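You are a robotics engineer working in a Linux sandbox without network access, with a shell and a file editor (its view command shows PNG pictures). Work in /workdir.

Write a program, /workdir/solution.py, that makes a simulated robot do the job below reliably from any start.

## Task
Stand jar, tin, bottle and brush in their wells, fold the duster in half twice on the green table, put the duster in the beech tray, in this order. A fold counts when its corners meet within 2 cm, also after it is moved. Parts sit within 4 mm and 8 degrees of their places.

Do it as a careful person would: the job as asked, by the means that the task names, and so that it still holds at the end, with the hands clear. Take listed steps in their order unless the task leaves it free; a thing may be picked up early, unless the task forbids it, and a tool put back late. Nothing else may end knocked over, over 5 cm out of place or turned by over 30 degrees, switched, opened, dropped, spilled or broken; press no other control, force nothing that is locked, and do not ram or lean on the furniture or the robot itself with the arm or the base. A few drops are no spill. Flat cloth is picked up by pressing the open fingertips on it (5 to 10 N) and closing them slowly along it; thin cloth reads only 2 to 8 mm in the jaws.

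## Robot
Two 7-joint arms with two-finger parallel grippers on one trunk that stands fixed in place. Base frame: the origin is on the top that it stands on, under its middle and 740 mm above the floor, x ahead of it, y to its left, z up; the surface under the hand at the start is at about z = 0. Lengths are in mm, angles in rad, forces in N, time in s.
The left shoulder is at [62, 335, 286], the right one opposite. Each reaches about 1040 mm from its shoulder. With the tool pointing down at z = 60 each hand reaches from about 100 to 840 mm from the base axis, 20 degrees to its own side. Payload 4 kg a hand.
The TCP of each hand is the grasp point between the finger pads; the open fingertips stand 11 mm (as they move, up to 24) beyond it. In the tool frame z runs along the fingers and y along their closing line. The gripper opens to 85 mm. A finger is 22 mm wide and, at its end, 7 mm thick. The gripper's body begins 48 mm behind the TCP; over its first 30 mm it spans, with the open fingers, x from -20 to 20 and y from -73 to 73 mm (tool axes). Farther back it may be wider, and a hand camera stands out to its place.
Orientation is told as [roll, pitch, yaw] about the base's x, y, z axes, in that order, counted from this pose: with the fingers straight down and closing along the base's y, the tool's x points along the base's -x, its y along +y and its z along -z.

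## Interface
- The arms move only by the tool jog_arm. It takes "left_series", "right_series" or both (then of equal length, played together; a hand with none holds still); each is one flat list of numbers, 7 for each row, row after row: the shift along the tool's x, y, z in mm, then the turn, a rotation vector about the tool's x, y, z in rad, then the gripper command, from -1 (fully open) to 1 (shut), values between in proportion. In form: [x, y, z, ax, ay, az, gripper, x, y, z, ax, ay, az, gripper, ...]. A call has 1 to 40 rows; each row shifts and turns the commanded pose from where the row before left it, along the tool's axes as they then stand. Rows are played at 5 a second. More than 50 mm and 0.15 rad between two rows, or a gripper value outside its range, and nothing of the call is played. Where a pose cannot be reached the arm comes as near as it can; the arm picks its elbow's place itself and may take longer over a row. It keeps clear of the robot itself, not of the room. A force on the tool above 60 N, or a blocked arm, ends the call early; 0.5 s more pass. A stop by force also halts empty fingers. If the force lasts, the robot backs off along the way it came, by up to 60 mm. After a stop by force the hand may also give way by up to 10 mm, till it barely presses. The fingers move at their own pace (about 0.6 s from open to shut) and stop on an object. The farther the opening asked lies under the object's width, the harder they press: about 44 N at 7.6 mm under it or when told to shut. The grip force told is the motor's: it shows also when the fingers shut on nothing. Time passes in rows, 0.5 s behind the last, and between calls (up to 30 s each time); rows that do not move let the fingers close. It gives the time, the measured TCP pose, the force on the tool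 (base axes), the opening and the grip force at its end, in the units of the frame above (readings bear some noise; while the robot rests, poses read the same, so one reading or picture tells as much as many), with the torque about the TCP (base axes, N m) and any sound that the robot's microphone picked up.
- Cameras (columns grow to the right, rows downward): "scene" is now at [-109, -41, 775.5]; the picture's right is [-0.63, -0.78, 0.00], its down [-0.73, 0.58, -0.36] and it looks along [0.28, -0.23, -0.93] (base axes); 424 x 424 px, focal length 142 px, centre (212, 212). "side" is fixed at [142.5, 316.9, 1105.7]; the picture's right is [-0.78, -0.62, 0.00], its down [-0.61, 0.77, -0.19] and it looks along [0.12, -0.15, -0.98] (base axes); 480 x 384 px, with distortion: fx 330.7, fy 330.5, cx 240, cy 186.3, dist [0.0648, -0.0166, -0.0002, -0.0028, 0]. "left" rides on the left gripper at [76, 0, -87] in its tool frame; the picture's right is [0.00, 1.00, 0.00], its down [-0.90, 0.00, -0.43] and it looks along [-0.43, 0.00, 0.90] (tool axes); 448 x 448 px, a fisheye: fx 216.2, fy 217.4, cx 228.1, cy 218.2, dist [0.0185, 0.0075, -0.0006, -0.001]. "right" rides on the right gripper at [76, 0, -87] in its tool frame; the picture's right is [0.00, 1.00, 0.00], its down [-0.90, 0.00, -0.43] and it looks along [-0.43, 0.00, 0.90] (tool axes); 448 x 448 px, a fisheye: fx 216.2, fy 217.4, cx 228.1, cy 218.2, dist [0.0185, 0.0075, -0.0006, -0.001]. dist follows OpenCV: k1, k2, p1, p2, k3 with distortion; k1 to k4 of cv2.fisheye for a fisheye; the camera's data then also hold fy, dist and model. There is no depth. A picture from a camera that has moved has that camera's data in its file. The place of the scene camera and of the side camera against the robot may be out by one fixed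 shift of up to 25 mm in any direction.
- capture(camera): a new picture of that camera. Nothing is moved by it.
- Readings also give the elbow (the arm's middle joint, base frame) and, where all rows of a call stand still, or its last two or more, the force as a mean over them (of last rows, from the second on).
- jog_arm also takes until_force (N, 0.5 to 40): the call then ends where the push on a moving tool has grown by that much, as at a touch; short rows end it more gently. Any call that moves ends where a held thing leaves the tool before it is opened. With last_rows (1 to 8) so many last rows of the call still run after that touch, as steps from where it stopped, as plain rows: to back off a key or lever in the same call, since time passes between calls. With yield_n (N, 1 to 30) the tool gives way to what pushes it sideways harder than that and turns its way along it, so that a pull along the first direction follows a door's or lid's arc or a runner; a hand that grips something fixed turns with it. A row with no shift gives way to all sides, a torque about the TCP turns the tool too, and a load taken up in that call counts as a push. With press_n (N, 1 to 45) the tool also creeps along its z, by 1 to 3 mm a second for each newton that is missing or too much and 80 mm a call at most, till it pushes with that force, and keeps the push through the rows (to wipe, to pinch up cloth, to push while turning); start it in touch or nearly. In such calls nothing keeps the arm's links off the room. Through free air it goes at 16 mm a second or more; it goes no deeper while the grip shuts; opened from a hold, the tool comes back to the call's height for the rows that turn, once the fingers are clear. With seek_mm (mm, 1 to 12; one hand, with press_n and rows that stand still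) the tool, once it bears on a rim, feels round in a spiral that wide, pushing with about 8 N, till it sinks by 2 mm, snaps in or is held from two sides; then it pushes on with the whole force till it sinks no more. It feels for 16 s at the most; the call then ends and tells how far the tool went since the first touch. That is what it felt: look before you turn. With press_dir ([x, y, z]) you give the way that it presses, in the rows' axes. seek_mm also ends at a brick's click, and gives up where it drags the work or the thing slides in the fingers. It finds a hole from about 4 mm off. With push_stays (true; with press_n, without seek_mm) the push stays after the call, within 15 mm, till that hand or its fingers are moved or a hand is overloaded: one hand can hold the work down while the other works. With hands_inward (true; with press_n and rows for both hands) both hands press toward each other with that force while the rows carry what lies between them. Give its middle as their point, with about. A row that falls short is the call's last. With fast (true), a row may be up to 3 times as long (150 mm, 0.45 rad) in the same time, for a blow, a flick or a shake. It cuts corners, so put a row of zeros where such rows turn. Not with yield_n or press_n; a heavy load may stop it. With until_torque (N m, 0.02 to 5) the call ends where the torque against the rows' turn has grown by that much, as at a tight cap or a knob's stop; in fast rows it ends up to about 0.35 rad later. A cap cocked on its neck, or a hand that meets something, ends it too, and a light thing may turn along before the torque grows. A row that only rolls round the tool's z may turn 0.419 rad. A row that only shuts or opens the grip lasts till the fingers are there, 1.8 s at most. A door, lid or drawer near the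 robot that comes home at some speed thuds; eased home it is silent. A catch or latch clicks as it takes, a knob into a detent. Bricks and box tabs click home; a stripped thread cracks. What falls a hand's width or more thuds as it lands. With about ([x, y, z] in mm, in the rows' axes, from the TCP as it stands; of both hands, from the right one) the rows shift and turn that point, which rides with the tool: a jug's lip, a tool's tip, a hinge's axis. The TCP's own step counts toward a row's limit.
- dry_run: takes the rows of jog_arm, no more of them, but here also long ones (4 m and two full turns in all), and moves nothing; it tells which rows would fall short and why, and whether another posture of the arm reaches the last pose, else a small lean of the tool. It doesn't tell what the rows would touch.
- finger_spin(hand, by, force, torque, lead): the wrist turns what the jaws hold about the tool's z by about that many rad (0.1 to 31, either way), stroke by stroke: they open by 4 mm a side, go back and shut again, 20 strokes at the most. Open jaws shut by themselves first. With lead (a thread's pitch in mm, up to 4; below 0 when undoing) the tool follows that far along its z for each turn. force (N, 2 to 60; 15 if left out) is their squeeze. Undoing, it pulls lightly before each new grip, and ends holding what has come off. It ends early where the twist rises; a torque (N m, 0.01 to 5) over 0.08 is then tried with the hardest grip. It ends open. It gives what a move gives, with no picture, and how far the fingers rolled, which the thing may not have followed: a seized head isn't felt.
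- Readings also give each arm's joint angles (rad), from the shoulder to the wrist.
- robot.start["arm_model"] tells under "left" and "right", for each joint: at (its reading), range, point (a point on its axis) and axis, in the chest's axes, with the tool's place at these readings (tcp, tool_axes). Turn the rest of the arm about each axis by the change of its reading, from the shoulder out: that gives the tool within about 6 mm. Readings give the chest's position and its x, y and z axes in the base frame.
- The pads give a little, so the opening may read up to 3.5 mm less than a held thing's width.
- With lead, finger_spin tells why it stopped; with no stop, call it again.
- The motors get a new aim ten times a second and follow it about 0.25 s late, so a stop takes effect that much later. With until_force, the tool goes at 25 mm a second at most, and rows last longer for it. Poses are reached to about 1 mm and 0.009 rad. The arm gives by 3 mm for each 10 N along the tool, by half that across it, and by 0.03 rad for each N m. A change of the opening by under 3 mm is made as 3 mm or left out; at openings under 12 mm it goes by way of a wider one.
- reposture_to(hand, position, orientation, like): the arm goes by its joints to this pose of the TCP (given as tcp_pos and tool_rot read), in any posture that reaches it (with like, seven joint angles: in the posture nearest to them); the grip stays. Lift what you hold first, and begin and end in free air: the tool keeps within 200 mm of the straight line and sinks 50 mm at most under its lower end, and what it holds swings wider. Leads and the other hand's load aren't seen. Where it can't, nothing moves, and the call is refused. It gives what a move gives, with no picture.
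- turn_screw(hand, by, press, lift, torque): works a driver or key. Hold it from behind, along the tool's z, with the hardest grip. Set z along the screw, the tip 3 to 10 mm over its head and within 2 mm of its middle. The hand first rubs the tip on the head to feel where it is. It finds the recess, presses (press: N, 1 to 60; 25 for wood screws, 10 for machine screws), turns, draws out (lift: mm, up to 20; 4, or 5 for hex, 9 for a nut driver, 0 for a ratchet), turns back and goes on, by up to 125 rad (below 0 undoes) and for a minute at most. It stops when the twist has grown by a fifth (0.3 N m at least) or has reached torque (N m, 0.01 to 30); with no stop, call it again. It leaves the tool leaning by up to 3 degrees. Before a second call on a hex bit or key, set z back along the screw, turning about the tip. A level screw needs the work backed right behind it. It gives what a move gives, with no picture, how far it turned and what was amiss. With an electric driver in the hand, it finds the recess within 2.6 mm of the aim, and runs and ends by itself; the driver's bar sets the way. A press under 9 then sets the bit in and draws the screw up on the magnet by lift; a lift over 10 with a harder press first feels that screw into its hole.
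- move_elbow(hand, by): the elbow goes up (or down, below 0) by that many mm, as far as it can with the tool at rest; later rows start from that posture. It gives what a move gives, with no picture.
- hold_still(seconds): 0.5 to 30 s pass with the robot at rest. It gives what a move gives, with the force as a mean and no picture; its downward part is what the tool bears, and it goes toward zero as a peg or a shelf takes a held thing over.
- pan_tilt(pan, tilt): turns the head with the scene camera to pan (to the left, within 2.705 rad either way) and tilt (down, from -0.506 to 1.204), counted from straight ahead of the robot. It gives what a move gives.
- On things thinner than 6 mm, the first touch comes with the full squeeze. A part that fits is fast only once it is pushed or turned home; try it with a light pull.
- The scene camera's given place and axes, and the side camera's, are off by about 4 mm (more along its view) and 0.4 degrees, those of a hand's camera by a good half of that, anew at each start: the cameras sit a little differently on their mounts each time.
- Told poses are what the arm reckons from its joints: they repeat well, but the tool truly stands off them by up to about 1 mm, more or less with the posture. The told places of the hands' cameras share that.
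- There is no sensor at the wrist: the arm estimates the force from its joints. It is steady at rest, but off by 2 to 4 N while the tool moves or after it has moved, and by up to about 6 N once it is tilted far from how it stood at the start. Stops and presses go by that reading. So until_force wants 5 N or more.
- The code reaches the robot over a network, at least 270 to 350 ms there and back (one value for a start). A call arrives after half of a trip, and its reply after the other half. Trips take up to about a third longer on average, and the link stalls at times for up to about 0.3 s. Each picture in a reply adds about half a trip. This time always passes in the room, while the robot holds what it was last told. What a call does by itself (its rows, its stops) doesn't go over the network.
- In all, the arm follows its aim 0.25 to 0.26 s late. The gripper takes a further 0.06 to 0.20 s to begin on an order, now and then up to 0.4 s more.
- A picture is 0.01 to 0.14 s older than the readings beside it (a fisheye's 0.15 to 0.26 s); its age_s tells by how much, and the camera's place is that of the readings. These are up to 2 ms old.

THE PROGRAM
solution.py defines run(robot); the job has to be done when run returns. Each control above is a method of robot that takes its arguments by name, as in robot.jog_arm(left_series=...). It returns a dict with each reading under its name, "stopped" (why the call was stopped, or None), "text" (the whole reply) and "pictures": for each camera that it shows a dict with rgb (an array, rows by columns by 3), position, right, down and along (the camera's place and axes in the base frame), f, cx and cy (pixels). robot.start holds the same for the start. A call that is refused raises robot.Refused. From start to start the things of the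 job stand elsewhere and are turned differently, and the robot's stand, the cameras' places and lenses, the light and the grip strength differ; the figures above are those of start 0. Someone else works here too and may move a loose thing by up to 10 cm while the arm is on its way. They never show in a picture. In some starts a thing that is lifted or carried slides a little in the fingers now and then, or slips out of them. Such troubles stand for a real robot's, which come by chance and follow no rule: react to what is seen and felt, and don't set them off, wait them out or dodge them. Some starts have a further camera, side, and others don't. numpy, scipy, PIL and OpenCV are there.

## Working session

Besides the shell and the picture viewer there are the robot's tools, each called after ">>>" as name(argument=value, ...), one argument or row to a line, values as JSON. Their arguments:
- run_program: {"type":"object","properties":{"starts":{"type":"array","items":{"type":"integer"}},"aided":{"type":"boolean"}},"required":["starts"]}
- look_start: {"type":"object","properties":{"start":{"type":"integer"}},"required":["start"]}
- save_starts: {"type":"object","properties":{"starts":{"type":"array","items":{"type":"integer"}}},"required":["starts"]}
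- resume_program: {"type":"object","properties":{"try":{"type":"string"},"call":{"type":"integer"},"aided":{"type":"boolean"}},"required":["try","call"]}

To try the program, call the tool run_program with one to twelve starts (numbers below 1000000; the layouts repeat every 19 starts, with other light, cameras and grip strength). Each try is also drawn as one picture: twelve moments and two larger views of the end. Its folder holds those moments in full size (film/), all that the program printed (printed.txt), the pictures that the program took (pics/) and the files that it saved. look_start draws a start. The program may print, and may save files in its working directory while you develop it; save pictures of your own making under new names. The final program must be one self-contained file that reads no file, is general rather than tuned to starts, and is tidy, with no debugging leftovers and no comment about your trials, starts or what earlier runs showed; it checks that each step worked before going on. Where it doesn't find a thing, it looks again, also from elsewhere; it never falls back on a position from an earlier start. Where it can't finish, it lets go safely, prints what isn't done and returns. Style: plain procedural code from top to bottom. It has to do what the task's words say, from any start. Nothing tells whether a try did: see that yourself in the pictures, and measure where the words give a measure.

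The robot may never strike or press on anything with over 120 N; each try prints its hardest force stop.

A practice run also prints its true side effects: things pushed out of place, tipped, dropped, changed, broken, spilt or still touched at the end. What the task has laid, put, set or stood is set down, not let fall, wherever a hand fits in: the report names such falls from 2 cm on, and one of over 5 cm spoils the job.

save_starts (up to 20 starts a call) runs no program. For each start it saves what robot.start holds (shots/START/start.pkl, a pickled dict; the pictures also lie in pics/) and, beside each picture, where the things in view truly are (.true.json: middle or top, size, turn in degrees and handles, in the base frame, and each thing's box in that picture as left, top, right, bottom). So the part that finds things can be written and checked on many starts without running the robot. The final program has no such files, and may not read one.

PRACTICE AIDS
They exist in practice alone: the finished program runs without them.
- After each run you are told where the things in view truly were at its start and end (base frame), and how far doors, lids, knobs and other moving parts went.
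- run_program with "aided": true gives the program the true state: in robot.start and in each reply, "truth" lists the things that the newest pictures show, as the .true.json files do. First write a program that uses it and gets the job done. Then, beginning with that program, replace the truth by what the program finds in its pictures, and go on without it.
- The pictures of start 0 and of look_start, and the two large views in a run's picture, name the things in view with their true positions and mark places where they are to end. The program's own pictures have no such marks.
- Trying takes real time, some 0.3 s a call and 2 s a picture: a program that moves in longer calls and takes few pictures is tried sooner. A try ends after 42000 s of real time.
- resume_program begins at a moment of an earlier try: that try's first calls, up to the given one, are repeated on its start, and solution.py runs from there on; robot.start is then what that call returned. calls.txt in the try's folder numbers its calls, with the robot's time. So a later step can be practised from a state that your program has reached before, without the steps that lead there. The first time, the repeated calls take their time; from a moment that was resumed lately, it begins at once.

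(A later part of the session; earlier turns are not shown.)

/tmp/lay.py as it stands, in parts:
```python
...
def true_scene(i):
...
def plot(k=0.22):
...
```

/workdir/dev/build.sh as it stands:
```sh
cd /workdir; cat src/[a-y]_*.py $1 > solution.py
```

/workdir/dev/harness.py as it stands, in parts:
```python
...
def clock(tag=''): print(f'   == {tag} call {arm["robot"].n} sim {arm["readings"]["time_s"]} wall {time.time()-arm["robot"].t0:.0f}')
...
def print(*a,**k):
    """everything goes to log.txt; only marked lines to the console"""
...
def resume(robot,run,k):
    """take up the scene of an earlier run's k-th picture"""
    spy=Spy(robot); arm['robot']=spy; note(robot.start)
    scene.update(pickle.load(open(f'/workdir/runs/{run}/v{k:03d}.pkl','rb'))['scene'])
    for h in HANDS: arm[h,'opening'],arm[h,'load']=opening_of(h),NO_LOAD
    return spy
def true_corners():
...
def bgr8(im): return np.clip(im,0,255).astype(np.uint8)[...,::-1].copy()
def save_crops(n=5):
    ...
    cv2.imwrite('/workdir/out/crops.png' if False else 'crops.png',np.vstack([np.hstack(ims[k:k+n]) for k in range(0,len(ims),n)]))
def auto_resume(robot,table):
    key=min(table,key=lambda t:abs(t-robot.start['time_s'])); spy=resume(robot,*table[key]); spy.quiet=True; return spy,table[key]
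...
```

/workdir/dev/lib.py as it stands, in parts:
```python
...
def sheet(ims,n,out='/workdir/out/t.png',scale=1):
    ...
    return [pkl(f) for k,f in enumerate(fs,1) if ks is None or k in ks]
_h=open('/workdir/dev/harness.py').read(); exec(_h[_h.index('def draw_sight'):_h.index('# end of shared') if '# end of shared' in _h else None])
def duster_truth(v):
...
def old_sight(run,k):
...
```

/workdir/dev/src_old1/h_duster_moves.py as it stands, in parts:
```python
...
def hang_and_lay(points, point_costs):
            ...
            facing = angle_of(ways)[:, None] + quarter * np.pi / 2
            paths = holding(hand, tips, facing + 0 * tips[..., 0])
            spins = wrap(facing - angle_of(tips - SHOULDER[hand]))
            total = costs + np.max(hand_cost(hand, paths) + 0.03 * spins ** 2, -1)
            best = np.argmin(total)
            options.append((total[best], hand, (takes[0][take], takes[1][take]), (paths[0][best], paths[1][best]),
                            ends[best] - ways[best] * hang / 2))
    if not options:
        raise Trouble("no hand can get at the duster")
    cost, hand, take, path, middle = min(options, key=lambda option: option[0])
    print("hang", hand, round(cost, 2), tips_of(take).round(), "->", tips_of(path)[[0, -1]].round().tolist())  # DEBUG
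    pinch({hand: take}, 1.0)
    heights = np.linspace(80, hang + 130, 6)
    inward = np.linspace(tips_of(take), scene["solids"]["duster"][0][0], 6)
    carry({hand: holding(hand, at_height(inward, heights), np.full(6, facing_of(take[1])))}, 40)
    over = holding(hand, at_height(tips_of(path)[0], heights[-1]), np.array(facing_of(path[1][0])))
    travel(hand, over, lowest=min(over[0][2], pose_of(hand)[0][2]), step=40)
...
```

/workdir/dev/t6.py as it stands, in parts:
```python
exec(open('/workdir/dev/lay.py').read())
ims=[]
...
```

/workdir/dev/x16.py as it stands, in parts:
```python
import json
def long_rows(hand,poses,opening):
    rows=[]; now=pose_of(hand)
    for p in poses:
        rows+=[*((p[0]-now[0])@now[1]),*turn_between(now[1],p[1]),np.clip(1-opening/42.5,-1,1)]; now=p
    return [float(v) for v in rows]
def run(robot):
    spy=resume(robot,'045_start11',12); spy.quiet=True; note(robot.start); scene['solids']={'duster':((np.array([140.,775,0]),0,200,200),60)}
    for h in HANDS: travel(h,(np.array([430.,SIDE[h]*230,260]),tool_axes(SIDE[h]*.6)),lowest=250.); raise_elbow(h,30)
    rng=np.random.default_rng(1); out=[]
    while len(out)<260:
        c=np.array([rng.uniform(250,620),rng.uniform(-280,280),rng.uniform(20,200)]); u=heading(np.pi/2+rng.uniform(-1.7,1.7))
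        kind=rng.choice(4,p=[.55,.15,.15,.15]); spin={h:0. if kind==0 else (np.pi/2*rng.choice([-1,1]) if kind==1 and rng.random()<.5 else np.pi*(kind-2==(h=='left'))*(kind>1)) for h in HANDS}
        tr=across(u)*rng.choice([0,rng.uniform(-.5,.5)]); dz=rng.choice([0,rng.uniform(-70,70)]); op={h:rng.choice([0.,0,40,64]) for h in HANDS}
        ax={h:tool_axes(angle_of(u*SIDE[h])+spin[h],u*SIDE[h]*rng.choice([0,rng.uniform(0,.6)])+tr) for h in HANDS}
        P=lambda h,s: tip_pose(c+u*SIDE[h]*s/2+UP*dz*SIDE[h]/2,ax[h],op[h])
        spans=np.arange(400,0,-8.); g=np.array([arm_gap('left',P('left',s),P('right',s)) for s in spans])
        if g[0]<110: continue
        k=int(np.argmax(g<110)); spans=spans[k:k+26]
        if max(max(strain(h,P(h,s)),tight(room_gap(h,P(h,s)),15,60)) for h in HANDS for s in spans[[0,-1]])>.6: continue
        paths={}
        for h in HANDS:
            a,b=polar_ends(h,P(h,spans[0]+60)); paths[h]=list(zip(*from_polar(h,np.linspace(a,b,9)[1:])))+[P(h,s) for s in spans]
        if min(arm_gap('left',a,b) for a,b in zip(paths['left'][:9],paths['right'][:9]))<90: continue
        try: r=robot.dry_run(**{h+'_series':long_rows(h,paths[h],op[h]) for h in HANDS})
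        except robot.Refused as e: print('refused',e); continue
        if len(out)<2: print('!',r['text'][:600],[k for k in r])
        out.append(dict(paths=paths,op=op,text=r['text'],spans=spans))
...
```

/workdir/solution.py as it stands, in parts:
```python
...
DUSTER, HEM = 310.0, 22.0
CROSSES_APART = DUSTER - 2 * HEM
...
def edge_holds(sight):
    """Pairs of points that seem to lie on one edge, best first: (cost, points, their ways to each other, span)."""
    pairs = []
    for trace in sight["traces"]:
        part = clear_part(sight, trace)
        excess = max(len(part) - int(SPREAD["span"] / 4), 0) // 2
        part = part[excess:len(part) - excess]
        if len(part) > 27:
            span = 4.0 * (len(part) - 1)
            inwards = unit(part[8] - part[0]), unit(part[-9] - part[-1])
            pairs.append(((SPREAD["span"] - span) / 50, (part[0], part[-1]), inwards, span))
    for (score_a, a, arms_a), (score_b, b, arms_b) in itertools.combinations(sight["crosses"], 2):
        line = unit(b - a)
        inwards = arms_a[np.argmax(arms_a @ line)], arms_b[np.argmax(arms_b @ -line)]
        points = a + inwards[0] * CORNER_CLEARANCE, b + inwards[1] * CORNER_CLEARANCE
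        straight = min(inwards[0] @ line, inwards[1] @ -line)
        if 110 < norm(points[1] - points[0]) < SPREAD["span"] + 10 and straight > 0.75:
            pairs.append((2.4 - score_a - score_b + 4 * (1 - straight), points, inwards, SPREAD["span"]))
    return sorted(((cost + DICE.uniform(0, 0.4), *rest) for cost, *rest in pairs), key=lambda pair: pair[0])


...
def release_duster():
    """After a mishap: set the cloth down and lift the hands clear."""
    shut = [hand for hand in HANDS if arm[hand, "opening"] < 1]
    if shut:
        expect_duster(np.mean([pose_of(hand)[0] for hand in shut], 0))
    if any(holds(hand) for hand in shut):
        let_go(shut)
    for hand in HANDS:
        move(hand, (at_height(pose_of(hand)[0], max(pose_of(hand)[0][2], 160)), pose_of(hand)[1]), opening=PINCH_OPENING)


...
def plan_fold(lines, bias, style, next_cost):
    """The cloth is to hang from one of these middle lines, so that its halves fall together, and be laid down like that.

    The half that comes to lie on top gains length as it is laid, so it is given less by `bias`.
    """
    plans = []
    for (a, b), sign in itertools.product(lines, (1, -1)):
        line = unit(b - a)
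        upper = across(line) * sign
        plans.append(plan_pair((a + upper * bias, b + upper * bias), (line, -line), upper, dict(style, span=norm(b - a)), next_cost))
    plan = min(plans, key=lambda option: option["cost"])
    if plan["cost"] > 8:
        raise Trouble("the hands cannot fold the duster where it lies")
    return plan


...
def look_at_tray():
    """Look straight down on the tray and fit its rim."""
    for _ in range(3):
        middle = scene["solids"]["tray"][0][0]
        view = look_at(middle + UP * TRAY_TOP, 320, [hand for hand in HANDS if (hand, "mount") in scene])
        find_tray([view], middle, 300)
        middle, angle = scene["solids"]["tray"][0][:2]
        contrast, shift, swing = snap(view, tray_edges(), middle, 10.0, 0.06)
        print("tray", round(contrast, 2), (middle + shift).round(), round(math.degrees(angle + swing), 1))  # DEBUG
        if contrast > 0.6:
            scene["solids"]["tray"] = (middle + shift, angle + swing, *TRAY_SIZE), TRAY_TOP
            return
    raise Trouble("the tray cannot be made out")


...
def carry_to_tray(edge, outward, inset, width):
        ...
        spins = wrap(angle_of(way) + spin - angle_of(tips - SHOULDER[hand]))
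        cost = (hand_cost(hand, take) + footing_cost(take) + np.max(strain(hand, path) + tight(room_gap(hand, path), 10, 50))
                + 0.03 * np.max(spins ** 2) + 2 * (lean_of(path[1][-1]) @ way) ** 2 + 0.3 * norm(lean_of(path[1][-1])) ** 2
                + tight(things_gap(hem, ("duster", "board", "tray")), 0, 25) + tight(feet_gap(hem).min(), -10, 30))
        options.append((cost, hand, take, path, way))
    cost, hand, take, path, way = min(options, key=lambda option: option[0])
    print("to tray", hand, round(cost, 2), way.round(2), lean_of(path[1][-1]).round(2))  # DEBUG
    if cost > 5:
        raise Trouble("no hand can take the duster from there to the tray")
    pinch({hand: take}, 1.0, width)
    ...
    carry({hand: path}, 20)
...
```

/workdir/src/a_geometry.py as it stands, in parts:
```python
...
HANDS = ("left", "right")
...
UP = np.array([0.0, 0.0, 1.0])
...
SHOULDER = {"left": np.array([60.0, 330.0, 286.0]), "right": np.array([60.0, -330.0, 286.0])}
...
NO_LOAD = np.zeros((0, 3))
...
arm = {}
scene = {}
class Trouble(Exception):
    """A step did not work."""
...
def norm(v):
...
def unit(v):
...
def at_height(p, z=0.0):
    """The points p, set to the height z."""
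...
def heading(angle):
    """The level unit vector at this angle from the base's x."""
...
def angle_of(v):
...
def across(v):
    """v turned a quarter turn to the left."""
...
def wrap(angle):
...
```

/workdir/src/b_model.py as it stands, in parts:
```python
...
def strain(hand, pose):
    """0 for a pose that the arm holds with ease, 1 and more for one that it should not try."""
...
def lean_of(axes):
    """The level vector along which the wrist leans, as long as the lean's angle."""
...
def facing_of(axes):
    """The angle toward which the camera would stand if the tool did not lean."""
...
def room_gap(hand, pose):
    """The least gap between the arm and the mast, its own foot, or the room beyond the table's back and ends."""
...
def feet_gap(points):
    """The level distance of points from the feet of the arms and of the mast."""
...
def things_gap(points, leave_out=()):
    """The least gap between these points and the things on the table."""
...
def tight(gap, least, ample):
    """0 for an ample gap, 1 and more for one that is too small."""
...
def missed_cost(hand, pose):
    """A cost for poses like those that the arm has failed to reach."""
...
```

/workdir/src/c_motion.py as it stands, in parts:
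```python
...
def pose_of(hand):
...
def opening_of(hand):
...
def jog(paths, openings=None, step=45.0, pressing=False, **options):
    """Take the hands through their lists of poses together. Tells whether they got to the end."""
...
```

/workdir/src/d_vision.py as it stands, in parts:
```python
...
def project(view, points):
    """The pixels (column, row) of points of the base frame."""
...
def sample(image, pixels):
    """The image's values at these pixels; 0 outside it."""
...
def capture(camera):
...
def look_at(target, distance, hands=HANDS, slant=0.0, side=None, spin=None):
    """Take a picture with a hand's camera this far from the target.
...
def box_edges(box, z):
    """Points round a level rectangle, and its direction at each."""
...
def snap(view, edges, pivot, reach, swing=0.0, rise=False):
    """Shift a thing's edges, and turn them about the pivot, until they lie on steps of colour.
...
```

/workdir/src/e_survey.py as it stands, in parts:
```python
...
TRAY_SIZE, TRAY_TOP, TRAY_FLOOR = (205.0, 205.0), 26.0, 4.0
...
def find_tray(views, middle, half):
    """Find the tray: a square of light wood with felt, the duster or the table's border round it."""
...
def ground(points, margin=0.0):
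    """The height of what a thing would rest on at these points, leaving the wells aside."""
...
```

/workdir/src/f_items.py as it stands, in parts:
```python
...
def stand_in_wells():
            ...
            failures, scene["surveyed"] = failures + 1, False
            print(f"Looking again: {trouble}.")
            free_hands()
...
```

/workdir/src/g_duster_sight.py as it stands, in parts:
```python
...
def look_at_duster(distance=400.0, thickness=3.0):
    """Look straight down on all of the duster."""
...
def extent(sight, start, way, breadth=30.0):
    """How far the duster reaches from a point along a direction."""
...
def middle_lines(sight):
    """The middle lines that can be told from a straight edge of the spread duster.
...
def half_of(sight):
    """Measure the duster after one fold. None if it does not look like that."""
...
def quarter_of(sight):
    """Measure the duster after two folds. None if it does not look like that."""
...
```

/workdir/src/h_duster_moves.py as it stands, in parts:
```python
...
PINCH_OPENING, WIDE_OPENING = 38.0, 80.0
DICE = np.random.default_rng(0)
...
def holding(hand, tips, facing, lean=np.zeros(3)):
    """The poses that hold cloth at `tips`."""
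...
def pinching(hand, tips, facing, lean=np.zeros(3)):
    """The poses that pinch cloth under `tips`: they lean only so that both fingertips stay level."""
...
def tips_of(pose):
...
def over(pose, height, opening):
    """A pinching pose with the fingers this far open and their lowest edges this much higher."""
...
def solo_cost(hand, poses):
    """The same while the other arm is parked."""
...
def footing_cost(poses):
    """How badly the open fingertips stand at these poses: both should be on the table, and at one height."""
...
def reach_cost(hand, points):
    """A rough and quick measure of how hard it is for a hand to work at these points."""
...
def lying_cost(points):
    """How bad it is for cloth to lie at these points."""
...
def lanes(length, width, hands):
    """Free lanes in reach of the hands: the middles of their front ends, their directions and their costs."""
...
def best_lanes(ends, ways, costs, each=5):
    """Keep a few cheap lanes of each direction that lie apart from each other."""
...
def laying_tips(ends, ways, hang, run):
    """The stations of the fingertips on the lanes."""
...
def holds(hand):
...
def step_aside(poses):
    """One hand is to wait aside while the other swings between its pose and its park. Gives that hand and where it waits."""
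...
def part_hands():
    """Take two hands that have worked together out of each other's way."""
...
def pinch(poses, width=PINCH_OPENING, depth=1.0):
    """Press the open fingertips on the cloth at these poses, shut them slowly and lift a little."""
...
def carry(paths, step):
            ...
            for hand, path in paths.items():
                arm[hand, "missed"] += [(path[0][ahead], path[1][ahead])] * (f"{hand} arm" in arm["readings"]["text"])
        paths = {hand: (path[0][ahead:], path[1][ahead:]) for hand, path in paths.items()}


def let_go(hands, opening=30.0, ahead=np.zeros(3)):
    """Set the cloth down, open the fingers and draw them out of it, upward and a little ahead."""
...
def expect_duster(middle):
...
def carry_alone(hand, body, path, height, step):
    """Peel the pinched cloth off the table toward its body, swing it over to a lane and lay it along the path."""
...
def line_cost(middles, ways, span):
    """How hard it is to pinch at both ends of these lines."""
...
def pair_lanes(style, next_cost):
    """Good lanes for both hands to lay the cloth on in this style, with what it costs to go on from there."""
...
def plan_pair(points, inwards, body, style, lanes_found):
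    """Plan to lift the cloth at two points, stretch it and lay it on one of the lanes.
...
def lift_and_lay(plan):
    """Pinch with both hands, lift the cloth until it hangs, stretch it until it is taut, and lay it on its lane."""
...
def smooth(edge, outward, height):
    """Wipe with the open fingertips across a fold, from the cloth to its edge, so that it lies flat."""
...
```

```bash
cd /workdir; sed -i 's/(f"{hand} arm" in arm\["readings"\]\["text"\])/(f"{hand} hand out of reach" in arm["readings"]["text"])/' src/h_duster_moves.py
cat > src/i_duster.py <<'EOF'


# ---------------------------------------------------------------- spreading, folding and putting away

# How two hands lift and lay the cloth: the distance between them, the cloth's width and hanging length, the run of the lay,
# how far they draw back as they lift, how far the wrists lean ahead at the end, their openings before and after, their pace.
SPREAD = dict(span=200.0, width=DUSTER, hang=DUSTER - 34, run=DUSTER + 70, draw=90.0, lead=-0.35,
              opening=PINCH_OPENING, release=30.0, step=30.0)
FIRST_FOLD = dict(span=278.0, width=DUSTER, hang=150.0, run=255.0, draw=0.0, lead=0.0,
                  opening=PINCH_OPENING, release=26.0, step=25.0)
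SECOND_FOLD = dict(span=134.0, width=DUSTER / 2, hang=115.0, run=195.0, draw=0.0, lead=0.4,
                   opening=WIDE_OPENING, release=20.0, step=15.0)
# A pinch near a corner would tuck it under, so it keeps this far from the crosses.
CORNER_CLEARANCE = 32.0
# The folded duster is scooped up at its closed corner, with one fingertip this far in from it and the other on the table.
SCOOP = dict(inner=40.0, opening=56.0)


def clear_part(sight, trace):
    """The part of a trace that is not near a corner, nor near an end where a corner may be hidden."""
    clear = np.ones(len(trace), bool)
    for _, place, _ in sight["crosses"]:
        clear &= norm(trace - place) > CORNER_CLEARANCE
    usable = 11 + np.flatnonzero(clear[11:-11])
    return trace[usable[0]:usable[-1] + 1] if len(usable) else trace[:0]


def body_side(sight, point, line):
    """The direction across the line in which more of the cloth lies."""
    side = across(unit(line))
    return side * (1 if side @ (at_height(sight["points"][sight["mask"]].mean(0)) - point) > 0 else -1)


def edge_holds(sight):
    """Pairs of points that seem to lie on one edge, best first: (cost, points, their ways to each other, span)."""
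    pairs = []
    for trace in sight["traces"]:
        part = clear_part(sight, trace)
        excess = max(len(part) - int(SPREAD["span"] / 4), 0) // 2
        part = part[excess:len(part) - excess]
        if len(part) > 29 and norm(part[0] - part[-1]) > 112:
            span = 4.0 * (len(part) - 1)
            inwards = unit(part[8] - part[0]), unit(part[-9] - part[-1])
            pairs.append(((SPREAD["span"] - span) / 50, (part[0], part[-1]), inwards, span))
    for (score_a, a, arms_a), (score_b, b, arms_b) in itertools.combinations(sight["crosses"], 2):
        line = unit(b - a)
        inwards = arms_a[np.argmax(arms_a @ line)], arms_b[np.argmax(arms_b @ -line)]
        points = a + inwards[0] * CORNER_CLEARANCE, b + inwards[1] * CORNER_CLEARANCE
        straight = min(inwards[0] @ line, inwards[1] @ -line)
        if 120 < norm(points[1] - points[0]) < SPREAD["span"] + 10 and straight > 0.75:
            pairs.append((2.4 - score_a - score_b + 4 * (1 - straight), points, inwards, SPREAD["span"]))
    return sorted(((cost + DICE.uniform(0, 0.4), *rest) for cost, *rest in pairs), key=lambda pair: pair[0])


def plan_spread(sight, inset):
    """The best plan to open the duster further with both hands, pinching this far inside a stripe."""
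    def next_cost(ends, ways):
        middles = ends - ways * CROSSES_APART / 2
        return np.minimum(line_cost(middles, across(ways), FIRST_FOLD["span"]), 0.5 + line_cost(middles, ways, FIRST_FOLD["span"]))

    best, pairs = {"cost": np.inf}, edge_holds(sight)[:4]
    lanes_found = pair_lanes(SPREAD, next_cost) if pairs else None
    for cost, points, inwards, span in pairs:
        if cost + 0.3 < best["cost"]:
            body = body_side(sight, np.mean(points, 0), points[1] - points[0])
            plan = plan_pair(np.array(points) + body * inset, inwards, body, dict(SPREAD, span=span), lanes_found)
            print("edge", round(span), round(cost, 2), round(plan["cost"], 2))  # DEBUG
            best = min(best, dict(plan, cost=plan["cost"] + cost, floor=lanes_found[2].min()), key=lambda option: option["cost"])
    return best


def single_holds(sight):
    """Points to lift the duster by with one hand: (cost, point, the direction to the hem). Best is an end of a long stripe."""
    holds_found = []
    for trace in sight["traces"]:
        part = clear_part(sight, trace)
        for point in part[[0, len(part) // 2, -1]] if len(part) else []:
            index = np.argmin(norm(trace - point))
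            hem = -body_side(sight, point, trace[index + 4] - trace[index - 4])
            holds_found.append((-max(index, len(trace) - index) / 50 - len(trace) / 100, point, hem))
    for score, place, ways in sight["crosses"]:
        holds_found += [(-score / 2, place + way * CORNER_CLEARANCE, -other) for way, other in (ways, ways[::-1])]
    inner = at_height(sight["points"][ndimage.binary_erosion(sight["mask"], iterations=12)])
    for point in DICE.permutation(inner)[:20]:
        if all(norm(point - place) > 2 * CORNER_CLEARANCE for _, place, _ in sight["crosses"]):
            holds_found.append((1 - norm(point - sight["box"][0]) / 200, point, unit(point - sight["box"][0])))
    return holds_found


def hang_and_lay(sight):
    """Lift the duster with one hand until it hangs, and draw it out, edges upward, where both hands reach it."""
    hang = 1.25 * DUSTER
    hold_costs, points, hems = (np.repeat(part, 12, 0) for part in zip(*single_holds(sight)))
    turns = np.tile(np.arange(12) * np.pi / 6, len(points) // 12)
    hold_costs = hold_costs + 0.5 * np.cos(turns) ** 2 + DICE.uniform(0, 0.3, len(turns))
    options = []
    for hand in HANDS:
        takes = pinching(hand, points, angle_of(hems) + turns)
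        take_costs = solo_cost(hand, takes) + footing_cost(takes)
        if take_costs.min() > 4:
            continue
        ends, ways, costs = lanes(hang + 20, 190, [hand])
        waists = [ends - ways * back for back in (0, 0.7 * hang)]
        costs = costs + sum(reach_cost(each, waist) for each in HANDS for waist in waists) / 2 + reach_cost(hand, ends - ways * hang)
        ends, ways, costs = best_lanes(ends, ways, costs)
        costs = costs + line_cost(ends - ways * 110, ways, 160.0) + DICE.uniform(0, 0.2, len(costs))
        tips = laying_tips(ends, ways, hang, hang + 90)
        facings = angle_of(-ways)[:, None] + turns[:12, None, None]
        paths = holding(hand, tips + 0 * facings[..., None], facings)
        lay_costs = costs + solo_cost(hand, paths).max(-1)
        twists = 0.5 * (1 - np.cos(turns[:, None] - turns[:12]))
        total = (hold_costs + take_costs)[:, None] + twists + lay_costs.min(1)
        take, spin = np.unravel_index(np.argmin(total), total.shape)
        lane = np.argmin(lay_costs[spin])
        options.append((total.min(), hand, (takes[0][take], takes[1][take]), (paths[0][spin, lane], paths[1][spin, lane]),
                        ends[lane] - ways[lane] * hang / 2))
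    if not options:
        raise Trouble("no hand can get at the duster")
    cost, hand, take, path, middle = min(options, key=lambda option: option[0])
    print("hang", hand, round(cost, 2), tips_of(take).round(), "->", tips_of(path)[[0, -1]].round().tolist())  # DEBUG
    pinch({hand: take})
    carry_alone(hand, sight["box"][0], path, hang + 130, 30.0)
    expect_duster(middle)
    let_go([hand])


def plan_first_fold(lines):
    """The cloth is to hang from one of these middle lines, so that its halves fall together, and be laid down like that."""
    def next_cost(ends, ways):
        return line_cost(ends - ways * DUSTER / 4, ways, SECOND_FOLD["span"])

    best, lanes_found = {"cost": np.inf}, pair_lanes(FIRST_FOLD, next_cost)
    for (doubt, (a, b), inward), sign in itertools.product(lines, (1, -1)):
        line = unit(b - a)
        style = dict(FIRST_FOLD, span=min(norm(b - a), CROSSES_APART) + 12)
        plan = plan_pair((a - 6 * line, b + 6 * line), (line, -line), inward * sign, style, lanes_found)
        plan.update(doubt=doubt, sign=sign)  # DEBUG
        best = min(best, dict(plan, cost=plan["cost"] + doubt / 10 + 0.2 * (sign < 0), floor=lanes_found[2].min()),
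                   key=lambda option: option["cost"])
    return best


def plan_second_fold(half):
    """The same for the half-folded cloth, whose two layers are caught together by a wide pinch."""
    def next_cost(ends, ways):
        return reach_cost("left", ends) + lying_cost((ends + ways * 30)[:, None])

    points = half["edge"] + half["inward"] * 16, half["fold"] - half["inward"] * 9
    line = unit(points[1] - points[0])
    style = dict(SECOND_FOLD, span=norm(points[1] - points[0]) + 3)
    lanes_found = pair_lanes(style, next_cost)
    plans = [plan_pair(points, (line, -line), across(line) * sign, style, lanes_found) for sign in (1, -1)]
    return min(plans, key=lambda option: option["cost"])


def tray_edges():
    box = scene["solids"]["tray"][0]
    return np.concatenate([box_edges((*box[:2], *np.subtract(box[2:], wall)), TRAY_TOP) for wall in (0, 10)])


def look_at_tray():
    """Look straight down on the tray and fit its rim."""
    for _ in range(3):
        middle = scene["solids"]["tray"][0][0]
        view = look_at(middle + UP * TRAY_TOP, 320)
        find_tray([view], middle, 300)
        middle, angle = scene["solids"]["tray"][0][:2]
        contrast, shift, swing = snap(view, tray_edges(), middle, 10.0, 0.06)
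        print("tray", round(contrast, 2), (middle + shift).round(), round(math.degrees(angle + swing), 1))  # DEBUG
        if contrast > 0.6:
            scene["solids"]["tray"] = (middle + shift, angle + swing, *TRAY_SIZE), TRAY_TOP
            return
    raise Trouble("the tray cannot be made out")


def plan_stowing(quarter):
    """Plan to scoop the folded duster up at its closed corner and lay it in the tray along a diagonal."""
    tray, angle = scene["solids"]["tray"][0][:2]
    closed, hang = quarter["closed"], DUSTER / math.sqrt(2) - SCOOP["inner"]
    stations = np.array([(-190, hang + 45), (-150, hang + 32), (-122, hang + 12), (-85, hang - 15), (-12, 0.52 * hang),
                         (46, 0.22 * hang), (116 - SCOOP["inner"], 18)])
    point = quarter["corner"] - closed * (SCOOP["inner"] - SCOOP["opening"] / 2)
    options = []
    for hand, spin, flip, way in itertools.product(HANDS, (-np.pi / 2, np.pi / 2), (0, 1), heading(angle + np.arange(0.5, 4) * np.pi / 2)):
        take = pinching(hand, point, angle_of(closed) + spin, 0.1 * closed)
        tips = at_height(tray + way * stations[:, :1], stations[:, 1])
        lead = way * np.linspace(0, 0.3, len(tips))[:, None]
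        path = holding(hand, tips, angle_of(way) + spin + flip * np.pi, lead)
        hem = at_height(tips[:2, None] + across(way) * np.linspace(-40, 40, 3)[:, None], 40.0).reshape(-1, 3)
        cost = (solo_cost(hand, take) + footing_cost(take) + np.max(strain(hand, path) + tight(room_gap(hand, path), 10, 50))
                + 0.03 * np.max(wrap(facing_of(path[1]) - angle_of(tips - SHOULDER[hand])) ** 2) + 0.5 * flip
                + 2 * norm(lean_of(path[1][-1]) - lead[-1]) ** 2 + np.max(missed_cost(hand, path))
                + tight(things_gap(hem, ("duster", "board", "tray")), 0, 25) + tight(feet_gap(hem).min(), -10, 30))
        options.append(dict(cost=cost, hand=hand, take=take, path=path, way=way, hang=hang, flip=flip))
    return min(options, key=lambda option: option["cost"])


def stow(quarter):
    """Take the folded duster to the tray."""
    plan = plan_stowing(quarter)
    hand = plan["hand"]
    print("to tray", hand, round(plan["cost"], 2), plan["way"].round(2), lean_of(plan["path"][1][-1]).round(2), plan["flip"])  # DEBUG
    arm["plan"] = plan  # DEBUG
    if plan["cost"] > 6:
        raise Trouble("no hand can take the duster from there to the tray")
    pinch({hand: plan["take"]}, SCOOP["opening"], -1.8)
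    carry_alone(hand, quarter["corner"] - quarter["closed"] * 130, plan["path"], plan["hang"] + 120, 20.0)
    expect_duster(scene["solids"]["tray"][0][0])
    let_go([hand], 24.0, plan["way"] * 0.4)


def release_duster():
    """After a mishap: set the cloth down and lift the hands clear."""
    shut = [hand for hand in HANDS if arm[hand, "opening"] < 1]
    if shut:
        expect_duster(np.mean([pose_of(hand)[0] for hand in shut], 0))
    if any(holds(hand) for hand in shut):
        let_go(shut)
    low = [hand for hand in HANDS if pose_of(hand)[0][2] < 130]
    for hand in HANDS:
        arm[hand, "opening"] = max(arm[hand, "opening"], 30.0)
    if low:
        jog({hand: [pose_of(hand), (at_height(pose_of(hand)[0], 140), pose_of(hand)[1])] for hand in low})
    part_hands()


def open_duster(sight, tries):
    """Take the unfolded duster one step on. Tells whether that was its first fold."""
    lines = [line for line in middle_lines(sight) if line[0] < 8 + 2 * tries["flat"]] if sight["area"] > 0.84 else []
    tries["flat"] += sight["area"] > 0.84
    if lines:
        plan = plan_first_fold(lines)
        print("fold plan", round(plan["cost"], 2), round(plan.get("floor", 9), 2))  # DEBUG
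        if plan["cost"] < plan.get("floor", 0) + 4 + tries["flat"] / 2:
            record("flat", sight, plan)  # DEBUG
            lift_and_lay(plan)
            return True
    stuck, tries["area"] = abs(sight["area"] - tries["area"]) < 0.05 and sight["area"] < 0.7, sight["area"]
    plan = plan_spread(sight, 16.0 * (stuck or half_of(sight) is not None))
    if plan["cost"] < plan.get("floor", 0) + 6 and not (stuck and DICE.random() < 0.3):
        lift_and_lay(plan)
    else:
        hang_and_lay(sight)
    return False


def fold_and_stow():
    """Spread the duster, fold it twice and lay it in the tray. After each step it is looked at; a bad fold is made anew."""
    folds, smoothed, tries = 0, False, dict(flat=0, area=0.0)
    for _ in range(60):
        try:
            sight = look_at_duster(*[(400.0, 2.0), (320.0, 4.0), (240.0, 8.0)][folds])
            quarter = quarter_of(sight) if folds == 2 else None
            half = half_of(sight) if folds and not quarter else None
            record(folds, sight, quarter or half, smoothed)  # DEBUG
            if quarter and ground(sight["box"][0]) == TRAY_FLOOR:
                return
            elif quarter and not smoothed:
                smoothed = True
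                spine = min(quarter["ways"], key=lambda way: way @ scene["lay"])
                smooth(sight["box"][0] - spine * extent(sight, sight["box"][0], -spine), -spine, 7.0)
                look_at_tray()
            elif quarter:
                stow(quarter)
            elif half and not smoothed and folds == 1:
                smoothed = True
                smooth(half["fold"], half["inward"], 3.0)
            elif half and half["error"] < 24:
                plan = plan_second_fold(half)
                print("second plan", round(plan["cost"], 2))  # DEBUG
                if plan["cost"] > 12:
                    folds = 0
                    continue
                folds, smoothed, scene["lay"] = 2, False, plan["way"]
                lift_and_lay(plan)
            elif folds:
                folds, tries = 0, dict(flat=0, area=0.0)
            elif open_duster(sight, tries):
                folds, smoothed = 1, False
        except Trouble as trouble:
            print(f"Looking again: {trouble}.")
            release_duster()
    raise Trouble("the duster could not be folded")
EOF
cat > /tmp/e2.py <<'EOF'
s=open('/workdir/dev/harness.py').read()
s=s[:s.index('def auto_resume')]
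s=s.replace("for h in HANDS: arm[h,'opening'],arm[h,'load']=opening_of(h),NO_LOAD","for h in HANDS: arm[h,'opening'],arm[h,'load'],arm[h,'missed']=opening_of(h),NO_LOAD,[]")
s+='''
import json
def gaps():
    C=true_corners(); return [] if C is None else [round(float(norm(C[i]-C[j]))) for i in range(4) for j in range(i)]
def shot(tag,cam,point,half=170,n=5):
    v=capture(cam); c=project(v,point); r=half*v['f']/norm(point-v['position'])
    g=np.stack(np.meshgrid(np.linspace(-r,r,300),np.linspace(-r,r,300)),-1)
    flip=-1 if v['axes'][2,1]>0 else 1
    im=bgr8(sample(v['rgb'],flip*g+c))
    cv2.putText(im,tag,(2,12),0,.45,(0,255,255)); arm.setdefault('crops',[]).append(im); save_crops(n)
def rel(tag,way,look=True):
    if look: capture('scene')
    C=true_corners(); m=C.mean(0); a=across(way)
    print('!',tag,' '.join(f'({(c-m)@way:.0f},{(c-m)@a:.0f},z{c[2]:.0f})' for c in C),[opening_of(h) for h in HANDS])
def plain(x):
    if isinstance(x,dict): return {k:plain(v) for k,v in x.items() if k not in('paths','take','path','lines')}
    return np.round(x,3).tolist() if isinstance(x,(np.ndarray,np.floating)) else x
OUT=[]
def record(stage,sight,m,smoothed=False):
    C=true_corners(); p=arm.get('plan') or {}
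    d=dict(stage=stage,v=arm['robot'].k,call=arm['robot'].n,t=arm['readings']['time_s'],area=sight['area'],smoothed=smoothed,C=None if C is None else C.tolist(),m=plain(m),plan=plain(p),lifted=arm.get('lifted'),shut=arm.get('shut'),tray=bool(ground(sight['box'][0])==TRAY_FLOOR))
    if 'paths' in p: d['leans']=[lean_of(p['paths'][h][1][-1]).round(2).tolist() for h in HANDS]; d['swing']=float(wrap(angle_of(p['lines'][-1])-angle_of(p['lines'][0]))); d['takeleans']=[lean_of(p['take'][h][1]).round(2).tolist() for h in HANDS]
    open('rec.jsonl','a').write(json.dumps(d,default=float)+'\\n')
    g=gaps()
    if g and stage!=0: OUT.append(f'F{d["t"]:.0f}' if stage=='flat' else ('x' if m is None else 'h' if 'fold' in m else 't' if d['tray'] else 'q')+str(sorted(g)[1] if stage==1 else max(g)))
'''
open('/workdir/dev/harness.py','w').write(s)
EOF
cp dev/harness.py dev/harness_old1.py; python3 /tmp/e2.py
cat > dev/t20.py <<'EOF'
exec(open('/workdir/dev/lib.py').read())
import builtins
for h in HANDS: arm[h,'missed']=[]
for run,ks in (('035_start1',(47,48,49,51)),('035_start10',(35,36,37,38)),('035_start11',(34,35,50,51)),('035_start4',(33,34,35,36,37)),('035_start5',(35,36,43,56,57)),('035_start14',(36,47))):
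    for k in ks:
        s,C=old_sight(run,k); print=lambda *a:None; L=middle_lines(s); print=builtins.print
        print(run[4:],k,round(s['area'],2),len(s['crosses']),[round(l[0],1) for l in L],end=' | ')
print()
for run,k in (('035_start1',56),('035_start10',40),('035_start10',50),('035_start11',43),('035_start4',39),('035_start5',47)):
    s,C=old_sight(run,k); m=half_of(s); print('  ',m and round(m['error'],1),sorted(round(norm(C[i]-C[j])) for i in range(4) for j in range(i))[:2])
for run in ('059_start11','060_start11'):
    for f in sorted(glob.glob(f'/workdir/runs/{run}/s0*.png')):
        s,C=old_sight(run,int(f[-7:-4])); m=quarter_of(s); print('  ',f[-20:],round(s['area'],2),m and round(m['error'],1),m and [((c-m['cross'])@m['ways'].T).round().tolist() for c in C])
EOF
python3 dev/t20.py
```

```text
start1 47 0.85 4 [np.float32(11.2)] | start1 48 0.9 4 [np.float64(15.0)] | start1 49 0.94 4 [np.float64(6.6), np.float64(5.6)] | start1 51 0.97 5 [np.float64(4.2), np.float64(4.0), np.float64(5.4)] | start10 35 0.92 3 [np.float64(5.7), np.float64(9.0)] | start10 36 0.9 3 [np.float64(11.5)] | start10 37 0.96 3 [np.float64(4.4), np.float64(2.3)] | start10 38 0.96 3 [np.float64(3.2), np.float64(8.0)] | start11 34 0.92 4 [np.float64(5.9), np.float64(14.0)] | start11 35 0.99 3 [np.float64(1.8), np.float64(2.0)] | start11 50 0.93 3 [np.float64(5.3), np.float32(4.2)] | start11 51 0.97 3 [np.float64(4.2), np.float64(3.8)] | start4 33 0.89 2 [np.float64(2.4)] | start4 34 0.86 1 [] | start4 35 0.93 3 [np.float32(4.8), np.float64(1.8)] | start4 36 0.91 3 [np.float32(12.0), np.float64(1.6)] | start4 37 0.92 3 [np.float64(4.7), np.float64(7.2)] | start5 35 0.81 2 [] | start5 36 0.84 3 [] | start5 43 0.98 4 [np.float64(3.2), np.float64(4.3)] | start5 56 0.92 4 [np.float64(8.5),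 np.float64(6.8)] | start5 57 0.92 3 [np.float64(3.9), np.float64(6.3)] | start14 36 0.9 2 [] | start14 47 0.88 2 [] | 
half [135.4 133.6 135.1] [24.3 26.9 25.9] [[156.89999389648438, 158.8000030517578], [158.0, 159.5]] [[0.1, -0.8], [-0.5, 1.1]]
   8.8 [10, 30]
half [136.1 134.1 136.6] [22.8 26.1 23.8] [[157.1999969482422, 158.89999389648438], [158.0, 159.1999969482422]] [[-0.6, 2.6], [-2.0, 1.1]]
   11.2 [8, 17]
half [135.8 134.8 135.9] [22.8 25.  21.3] [[160.39999389648438, 161.8000030517578], [160.39999389648438, 158.39999389648438]] [[0.4, 1.5], [1.3, 0.1]]
   10.1 [8, 16]
half [135.3 131.5 136.6] [25.  28.2 23.5] [[157.3000030517578, 157.0], [155.6999969482422, 158.5]] [[-2.0, 2.5], [-3.9, 1.1]]
   11.1 [12, 39]
half [135.1 133.8 134.9] [24.1 25.8 24.3] [[159.39999389648438, 160.39999389648438], [158.0, 157.8000030517578]] [[2.3, -0.9], [0.3, -0.9]]
   8.3 [11, 14]
half [136.1 133.2 133.7] [23.8 26.6 25.7] [[158.60000610351562, 159.1999969482422], [157.3000030517578, 160.1999969482422]] [[4.6, -1.0], [-0.4, 1.9]]
   10.2 [16, 39]
   059_start11/s001.png 0.53 None None
quarter [[139.8000030517578, 137.3000030517578, 136.0], [130.1999969482422, 132.8000030517578, 136.1999969482422]] [[26.0, 24.899999618530273, 28.0], [31.200000762939453, 29.0, 27.0]]
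   059_start11/s011.png 0.27 15.5 [[17.0, 29.0], [23.0, 18.0], [20.0, 15.0], [6.0, 24.0]]
   060_start11/s001.png 0.53 None None
quarter [[138.3000030517578, 138.0, 137.60000610351562], [133.6999969482422, 134.60000610351562, 135.60000610351562]] [[25.100000381469727, 25.600000381469727, 27.299999237060547], [25.600000381469727, 27.5, 27.200000762939453]]
   060_start11/s004.png 0.27 12.7 [[20.0, 24.0], [22.0, 19.0], [22.0, 11.0], [8.0, 21.0]]
quarter [[138.5, 137.8000030517578, 137.89999389648438], [135.39999389648438, 136.60000610351562, 137.89999389648438]] [[24.899999618530273, 25.299999237060547, 27.5], [25.600000381469727, 27.399999618530273, 26.899999618530273]]
   060_start11/s006.png 0.28 13.0 [[20.0, 24.0], [21.0, 19.0], [21.0, 11.0], [8.0, 21.0]]
quarter [[135.10000610351562, 135.0, 132.0], [134.3000030517578, 129.3000030517578, 131.10000610351562]] [[27.200000762939453, 27.600000381469727, 28.0], [29.200000762939453, 29.200000762939453, 27.799999237060547]]
   060_start11/s011.png 0.27 6.2 [[22.0, 30.0], [24.0, 19.0], [30.0, 11.0], [21.0, 23.0]]
quarter [[133.60000610351562, 134.8000030517578, 132.39999389648438], [134.8000030517578, 129.5, 130.89999389648438]] [[26.899999618530273, 26.5, 28.100000381469727], [29.299999237060547, 29.299999237060547, 27.799999237060547]]
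   060_start11/s013.png 0.27 5.5 [[21.0, 30.0], [23.0, 19.0], [29.0, 11.0], [20.0, 23.0]]
quarter [[128.0, 134.10000610351562, 127.19999694824219], [135.1999969482422, 131.1999969482422, 126.5999984741211]] [[57.5, 46.599998474121094, 33.400001525878906], [29.5, 32.099998474121094, 28.200000762939453]]
   060_start11/s018.png 0.29 33.5 [[20.0, 27.0], [23.0, 21.0], [61.0, 3.0], [38.0, 25.0]]
```

```bash
cd /workdir; cat > dev/t21.py <<'EOF'
exec(open('/workdir/dev/lay.py').read())
import builtins
ims=[]
for h in HANDS: arm[h,'missed']=[]
for i in ([int(a) for a in sys.argv[1:]] or range(19)):
    t0=time.time(); T=true_scene(i); im,P,box=plot(.2); expect_duster(np.array([350.,0,0]))
    def next_cost(ends, ways):
        middles = ends - ways * CROSSES_APART / 2
        return np.minimum(line_cost(middles, across(ways), FIRST_FOLD["span"]), 0.5 + line_cost(middles, ways, FIRST_FOLD["span"]))
    L=pair_lanes(SPREAD,next_cost); best={'cost':np.inf}
    for k in np.argsort(L[2])[:3]:
        e,w=L[0][k],L[1][k]; m=e-w*130; a=across(w)
        p=plan_pair((m+a*100,m-a*100),(-a,a),-w,SPREAD,L); best=min(best,p,key=lambda o:o['cost'])
    out=f'{i}: spread {L[2].min():.1f}/{best["cost"]:.1f}'
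    if best['cost']<np.inf:
        w=best['way']; m=at_height(best['middle'])+w*5; a=across(w); box((m,angle_of(w),312,312),(255,80,0)); cv2.arrowedLine(im,P(m),P(m+w*150),(255,80,0)); expect_duster(m)
        p=plan_first_fold([(0,np.array([m-a*132,m+a*132]),w),(6,np.array([m-w*132,m+w*132]),a)]); out+=f' first {p.get("floor",0):.1f}/{p["cost"]:.1f}'
        if p['cost']<np.inf:
            w=p['way']; m=at_height(p['middle'])+w*8; box((m,angle_of(w),156,312),(255,255,0)); expect_duster(m); cv2.arrowedLine(im,P(m),P(m+w*80),(255,255,0))
            p=plan_second_fold(dict(inward=w,edge=m-w*78,fold=m+w*78)); out+=f' second {p["cost"]:.1f}'
            if p['cost']<np.inf:
                w2=p['way']; m=at_height(p['middle'])+w2*10; box((m,angle_of(w2),156,156),(255,0,255)); expect_duster(m); cv2.arrowedLine(im,P(m),P(m+w2*80),(255,0,255))
                out+=f' sw {wrap(angle_of(p["lines"][-1])-angle_of(p["lines"][0])):.1f} lean {[lean_of(p["take"][h][1])[:2].round(1).tolist() for h in HANDS]}'
                line=p['lines'][-1]*np.sign(p['lines'][0]@w); d=unit(w2+line)
                p=plan_stowing(dict(closed=d,corner=m+d*108)); out+=f' stow {p["hand"]} {p["cost"]:.1f} f{p["flip"]}'
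                cv2.arrowedLine(im,P(tips_of(p['path'])[0]),P(tips_of(p['path'])[-1]),(255,0,255))
    print(out,f'{time.time()-t0:.0f}s',flush=True)
    cv2.putText(im,str(i),(3,14),0,.5,(255,255,255)); ims.append(im[:240])
sheet(ims,5,scale=.85)
EOF
python3 dev/t21.py
```

```text
0: spread 0.4/0.7 first 0.3/0.8 second 0.6 sw -0.2 lean [[-0.1, 0.1], [0.1, -0.1]] stow left 0.0 f0 4s
1: spread 0.4/0.7 first 0.1/0.6 second 0.6 sw 0.3 lean [[0.0, 0.2], [-0.0, -0.2]] stow left 0.1 f0 7s
2: spread 0.5/0.9 first 0.3/0.7 second 1.6 sw 0.0 lean [[-0.2, 0.0], [0.0, -0.0]] stow left 0.0 f0 7s
3: spread 0.3/1.3 first 0.3/0.7 second 1.3 sw -0.3 lean [[-0.2, 0.0], [0.2, -0.0]] stow left 0.0 f0 7s
4: spread 1.5/2.9 first 0.7/2.7 second 6.3 sw 0.0 lean [[-0.0, 0.0], [0.0, -0.0]] stow left 0.0 f0 4s
5: spread 0.4/0.9 first 0.2/0.6 second 0.5 sw -0.3 lean [[-0.2, 0.1], [0.2, -0.1]] stow left 0.0 f0 6s
6: spread 0.5/0.7 first 0.4/0.8 second 2.1 sw 0.2 lean [[0.0, -0.0], [-0.4, 0.0]] stow left 0.0 f0 5s
7: spread 1.6/2.3 first 1.5/3.0 second 1.2 sw -1.4 lean [[-0.2, 0.0], [0.2, -0.0]] stow left 0.0 f0 5s
8: spread 0.3/1.3 first 0.3/0.7 second 1.3 sw -0.3 lean [[-0.2, 0.0], [0.2, -0.0]] stow left 0.0 f0 6s
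9: spread 0.3/0.5 first 0.1/0.5 second 0.7 sw -0.5 lean [[-0.1, 0.1], [0.1, -0.1]] stow left 0.1 f0 5s
10: spread 0.2/1.0 first 0.2/0.7 second 0.6 sw -0.2 lean [[0.0, 0.3], [-0.0, -0.0]] stow left 0.0 f0 6s
11: spread 0.4/1.0 first 0.3/0.8 second 0.5 sw -0.2 lean [[-0.2, 0.1], [0.2, -0.1]] stow left 0.0 f0 6s
12: spread 0.4/1.6 first 0.4/1.0 second 1.6 sw -0.2 lean [[0.1, -0.0], [-0.1, 0.0]] stow left 0.0 f0 7s
13: spread 1.2/5.5 first 0.7/2.5 second 1.0 sw -1.4 lean [[-0.2, 0.0], [0.2, -0.0]] stow left 0.0 f0 6s
14: spread 1.9/5.9 first 1.0/2.4 second 0.8 sw -0.9 lean [[-0.2, 0.1], [0.2, -0.1]] stow left 0.4 f0 5s
15: spread 0.3/0.4 first 0.3/0.6 second 0.5 sw 0.0 lean [[-0.1, 0.1], [0.1, -0.1]] stow left 0.0 f0 4s
16: spread 0.4/0.5 first 0.4/1.1 second 0.5 sw 0.2 lean [[0.2, 0.1], [-0.2, -0.1]] stow left 0.1 f0 4s
17: spread 0.1/0.6 first 0.2/0.6 second 0.6 sw -0.2 lean [[0.0, 0.3], [-0.0, -0.0]] stow left 0.0 f0 7s
18: spread 0.5/1.1 first 0.3/0.7 second 1.8 sw 0.0 lean [[-0.1, 0.0], [0.0, -0.0]] stow left 0.0 f0 7s
```

View /workdir/out/t.png

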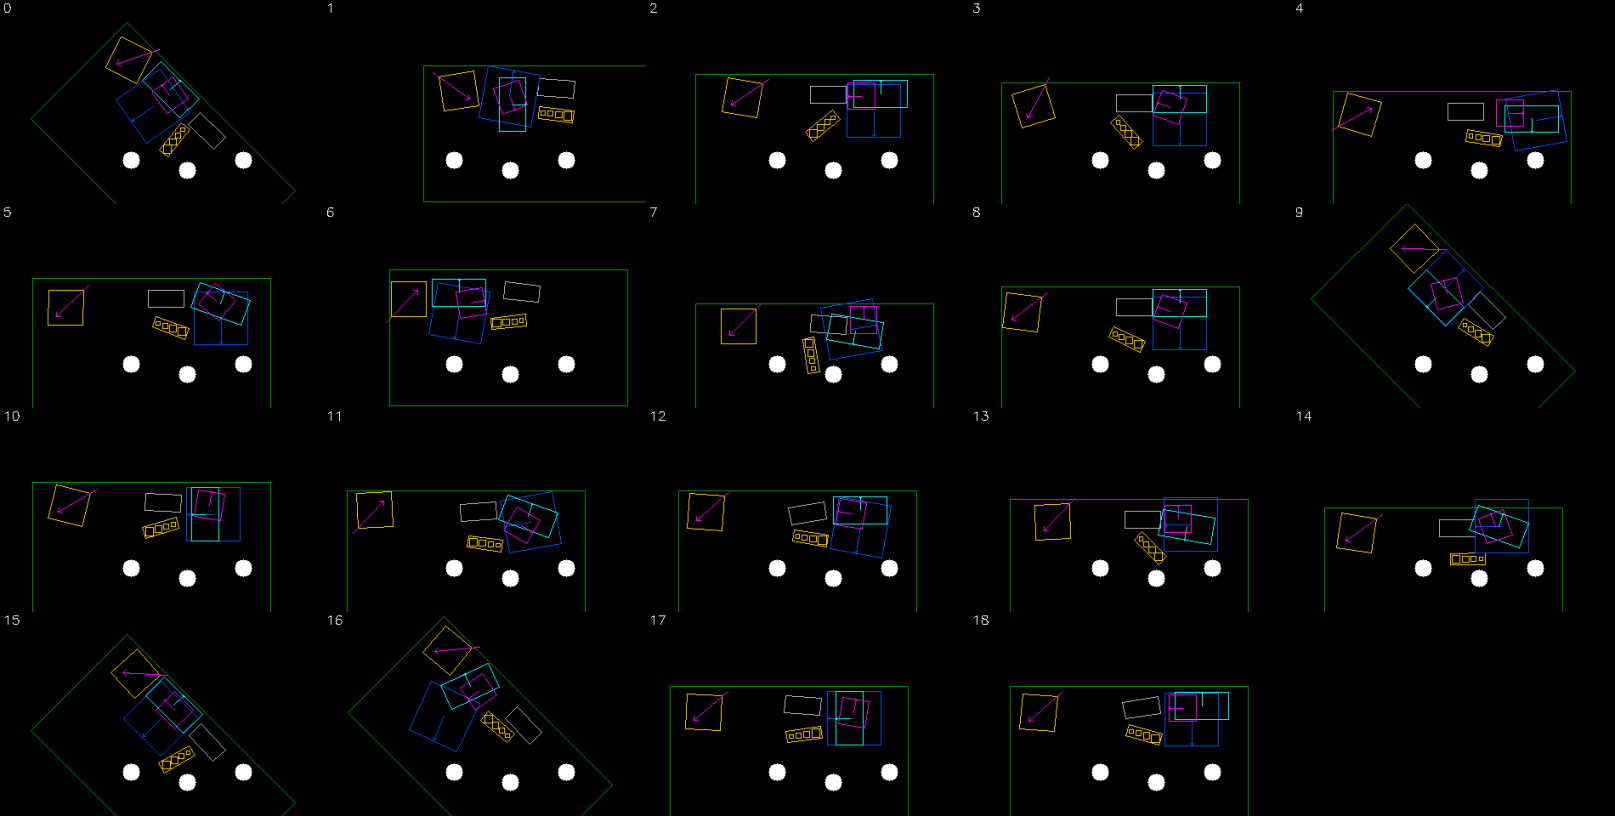

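```bash
cd /workdir; cat > dev/t22.py <<'EOF'
exec(open('/workdir/dev/lib.py').read())
for h in HANDS: arm[h,'missed']=[]
pinch=carry_alone=let_go=lambda *a,**k:None
for run,k in (('035_start1',42),('035_start10',28),('035_start14',28),('035_start4',31),('035_start5',31),('035_start2',52),('035_start10',31),('035_start11',33),('035_start5',34)):
    s,C=old_sight(run,k); t0=time.time(); print(run,k,[4*len(t) for t in s['traces'][:3]],end=' '); p=plan_spread(s,0.)
    if p['cost']<np.inf:
        h,w=step_aside({h:over(p['take'][h],90,38.) for h in HANDS}); print('   pair',round(p['cost'],1),round(p['floor'],1),h,(w[0]-p['take'][h][0]).round())
    hang_and_lay(s); print('   %.1fs'%(time.time()-t0))
EOF
python3 dev/t22.py
cat > dev/x30.py <<'EOF'
def run(robot):
    spy=resume(robot,'035_start11',35); spy.quiet=True
    try: fold_and_stow()
    except Trouble as t: print('TROUBLE',t)
    except Exception: print('TROUBLE',traceback.format_exc()[-700:])
    clock('end'); print('!',*OUT)
EOF
sh dev/build.sh "dev/harness.py dev/x30.py"
```

```text
035_start1 42 [128, 120, 100] hang right -0.28 [249. 440.   0.] -> [[90.0, -20.0, 448.0], [570.0, -20.0, 11.0]]
   3.2s
035_start10 28 [136] hang left -0.23 [218. 683.   0.] -> [[92.0, 49.0, 448.0], [460.0, -260.0, 11.0]]
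   3.0s
035_start14 28 [172, 124, 92] hang left -0.35 [ 32. 766.   0.] -> [[290.0, 80.0, 448.0], [290.0, -400.0, 11.0]]
   1.3s
035_start4 31 [132, 68, 44] hang left 0.37 [130. 594.   0.] -> [[363.0, 23.0, 448.0], [280.0, -450.0, 11.0]]
   2.6s
035_start5 31 [152, 100, 88] hang left 0.45 [226. 764.   0.] -> [[246.0, 31.0, 448.0], [410.0, -420.0, 11.0]]
   1.7s
035_start2 52 [144, 104, 76] hang left 0.09 [195. 606.   0.] -> [[92.0, -31.0, 448.0], [460.0, -340.0, 11.0]]
   3.0s
035_start10 31 [196, 92, 72] hang right -0.98 [ 418. -244.    0.] -> [[357.0, -493.0, 448.0], [440.0, -20.0, 11.0]]
   3.0s
035_start11 33 [312, 136, 44] edge 200 0.23 1.82
   pair 2.1 0.4 left [ 0. 50. 90.]
hang right -1.66 [ 394. -139.    0.] -> [[350.0, -470.0, 448.0], [350.0, 10.0, 11.0]]
   4.2s
035_start5 34 [320, 208, 176] edge 196 0.17 12.96
edge 200 1.0 4.63
edge 200 1.43 12.42
edge 200 1.53 1.72
   pair 3.2 0.4 right [ 25. -43.  88.]
hang right -1.66 [ 416. -270.    0.] -> [[347.0, -513.0, 448.0], [430.0, -40.0, 11.0]]
   4.9s
```

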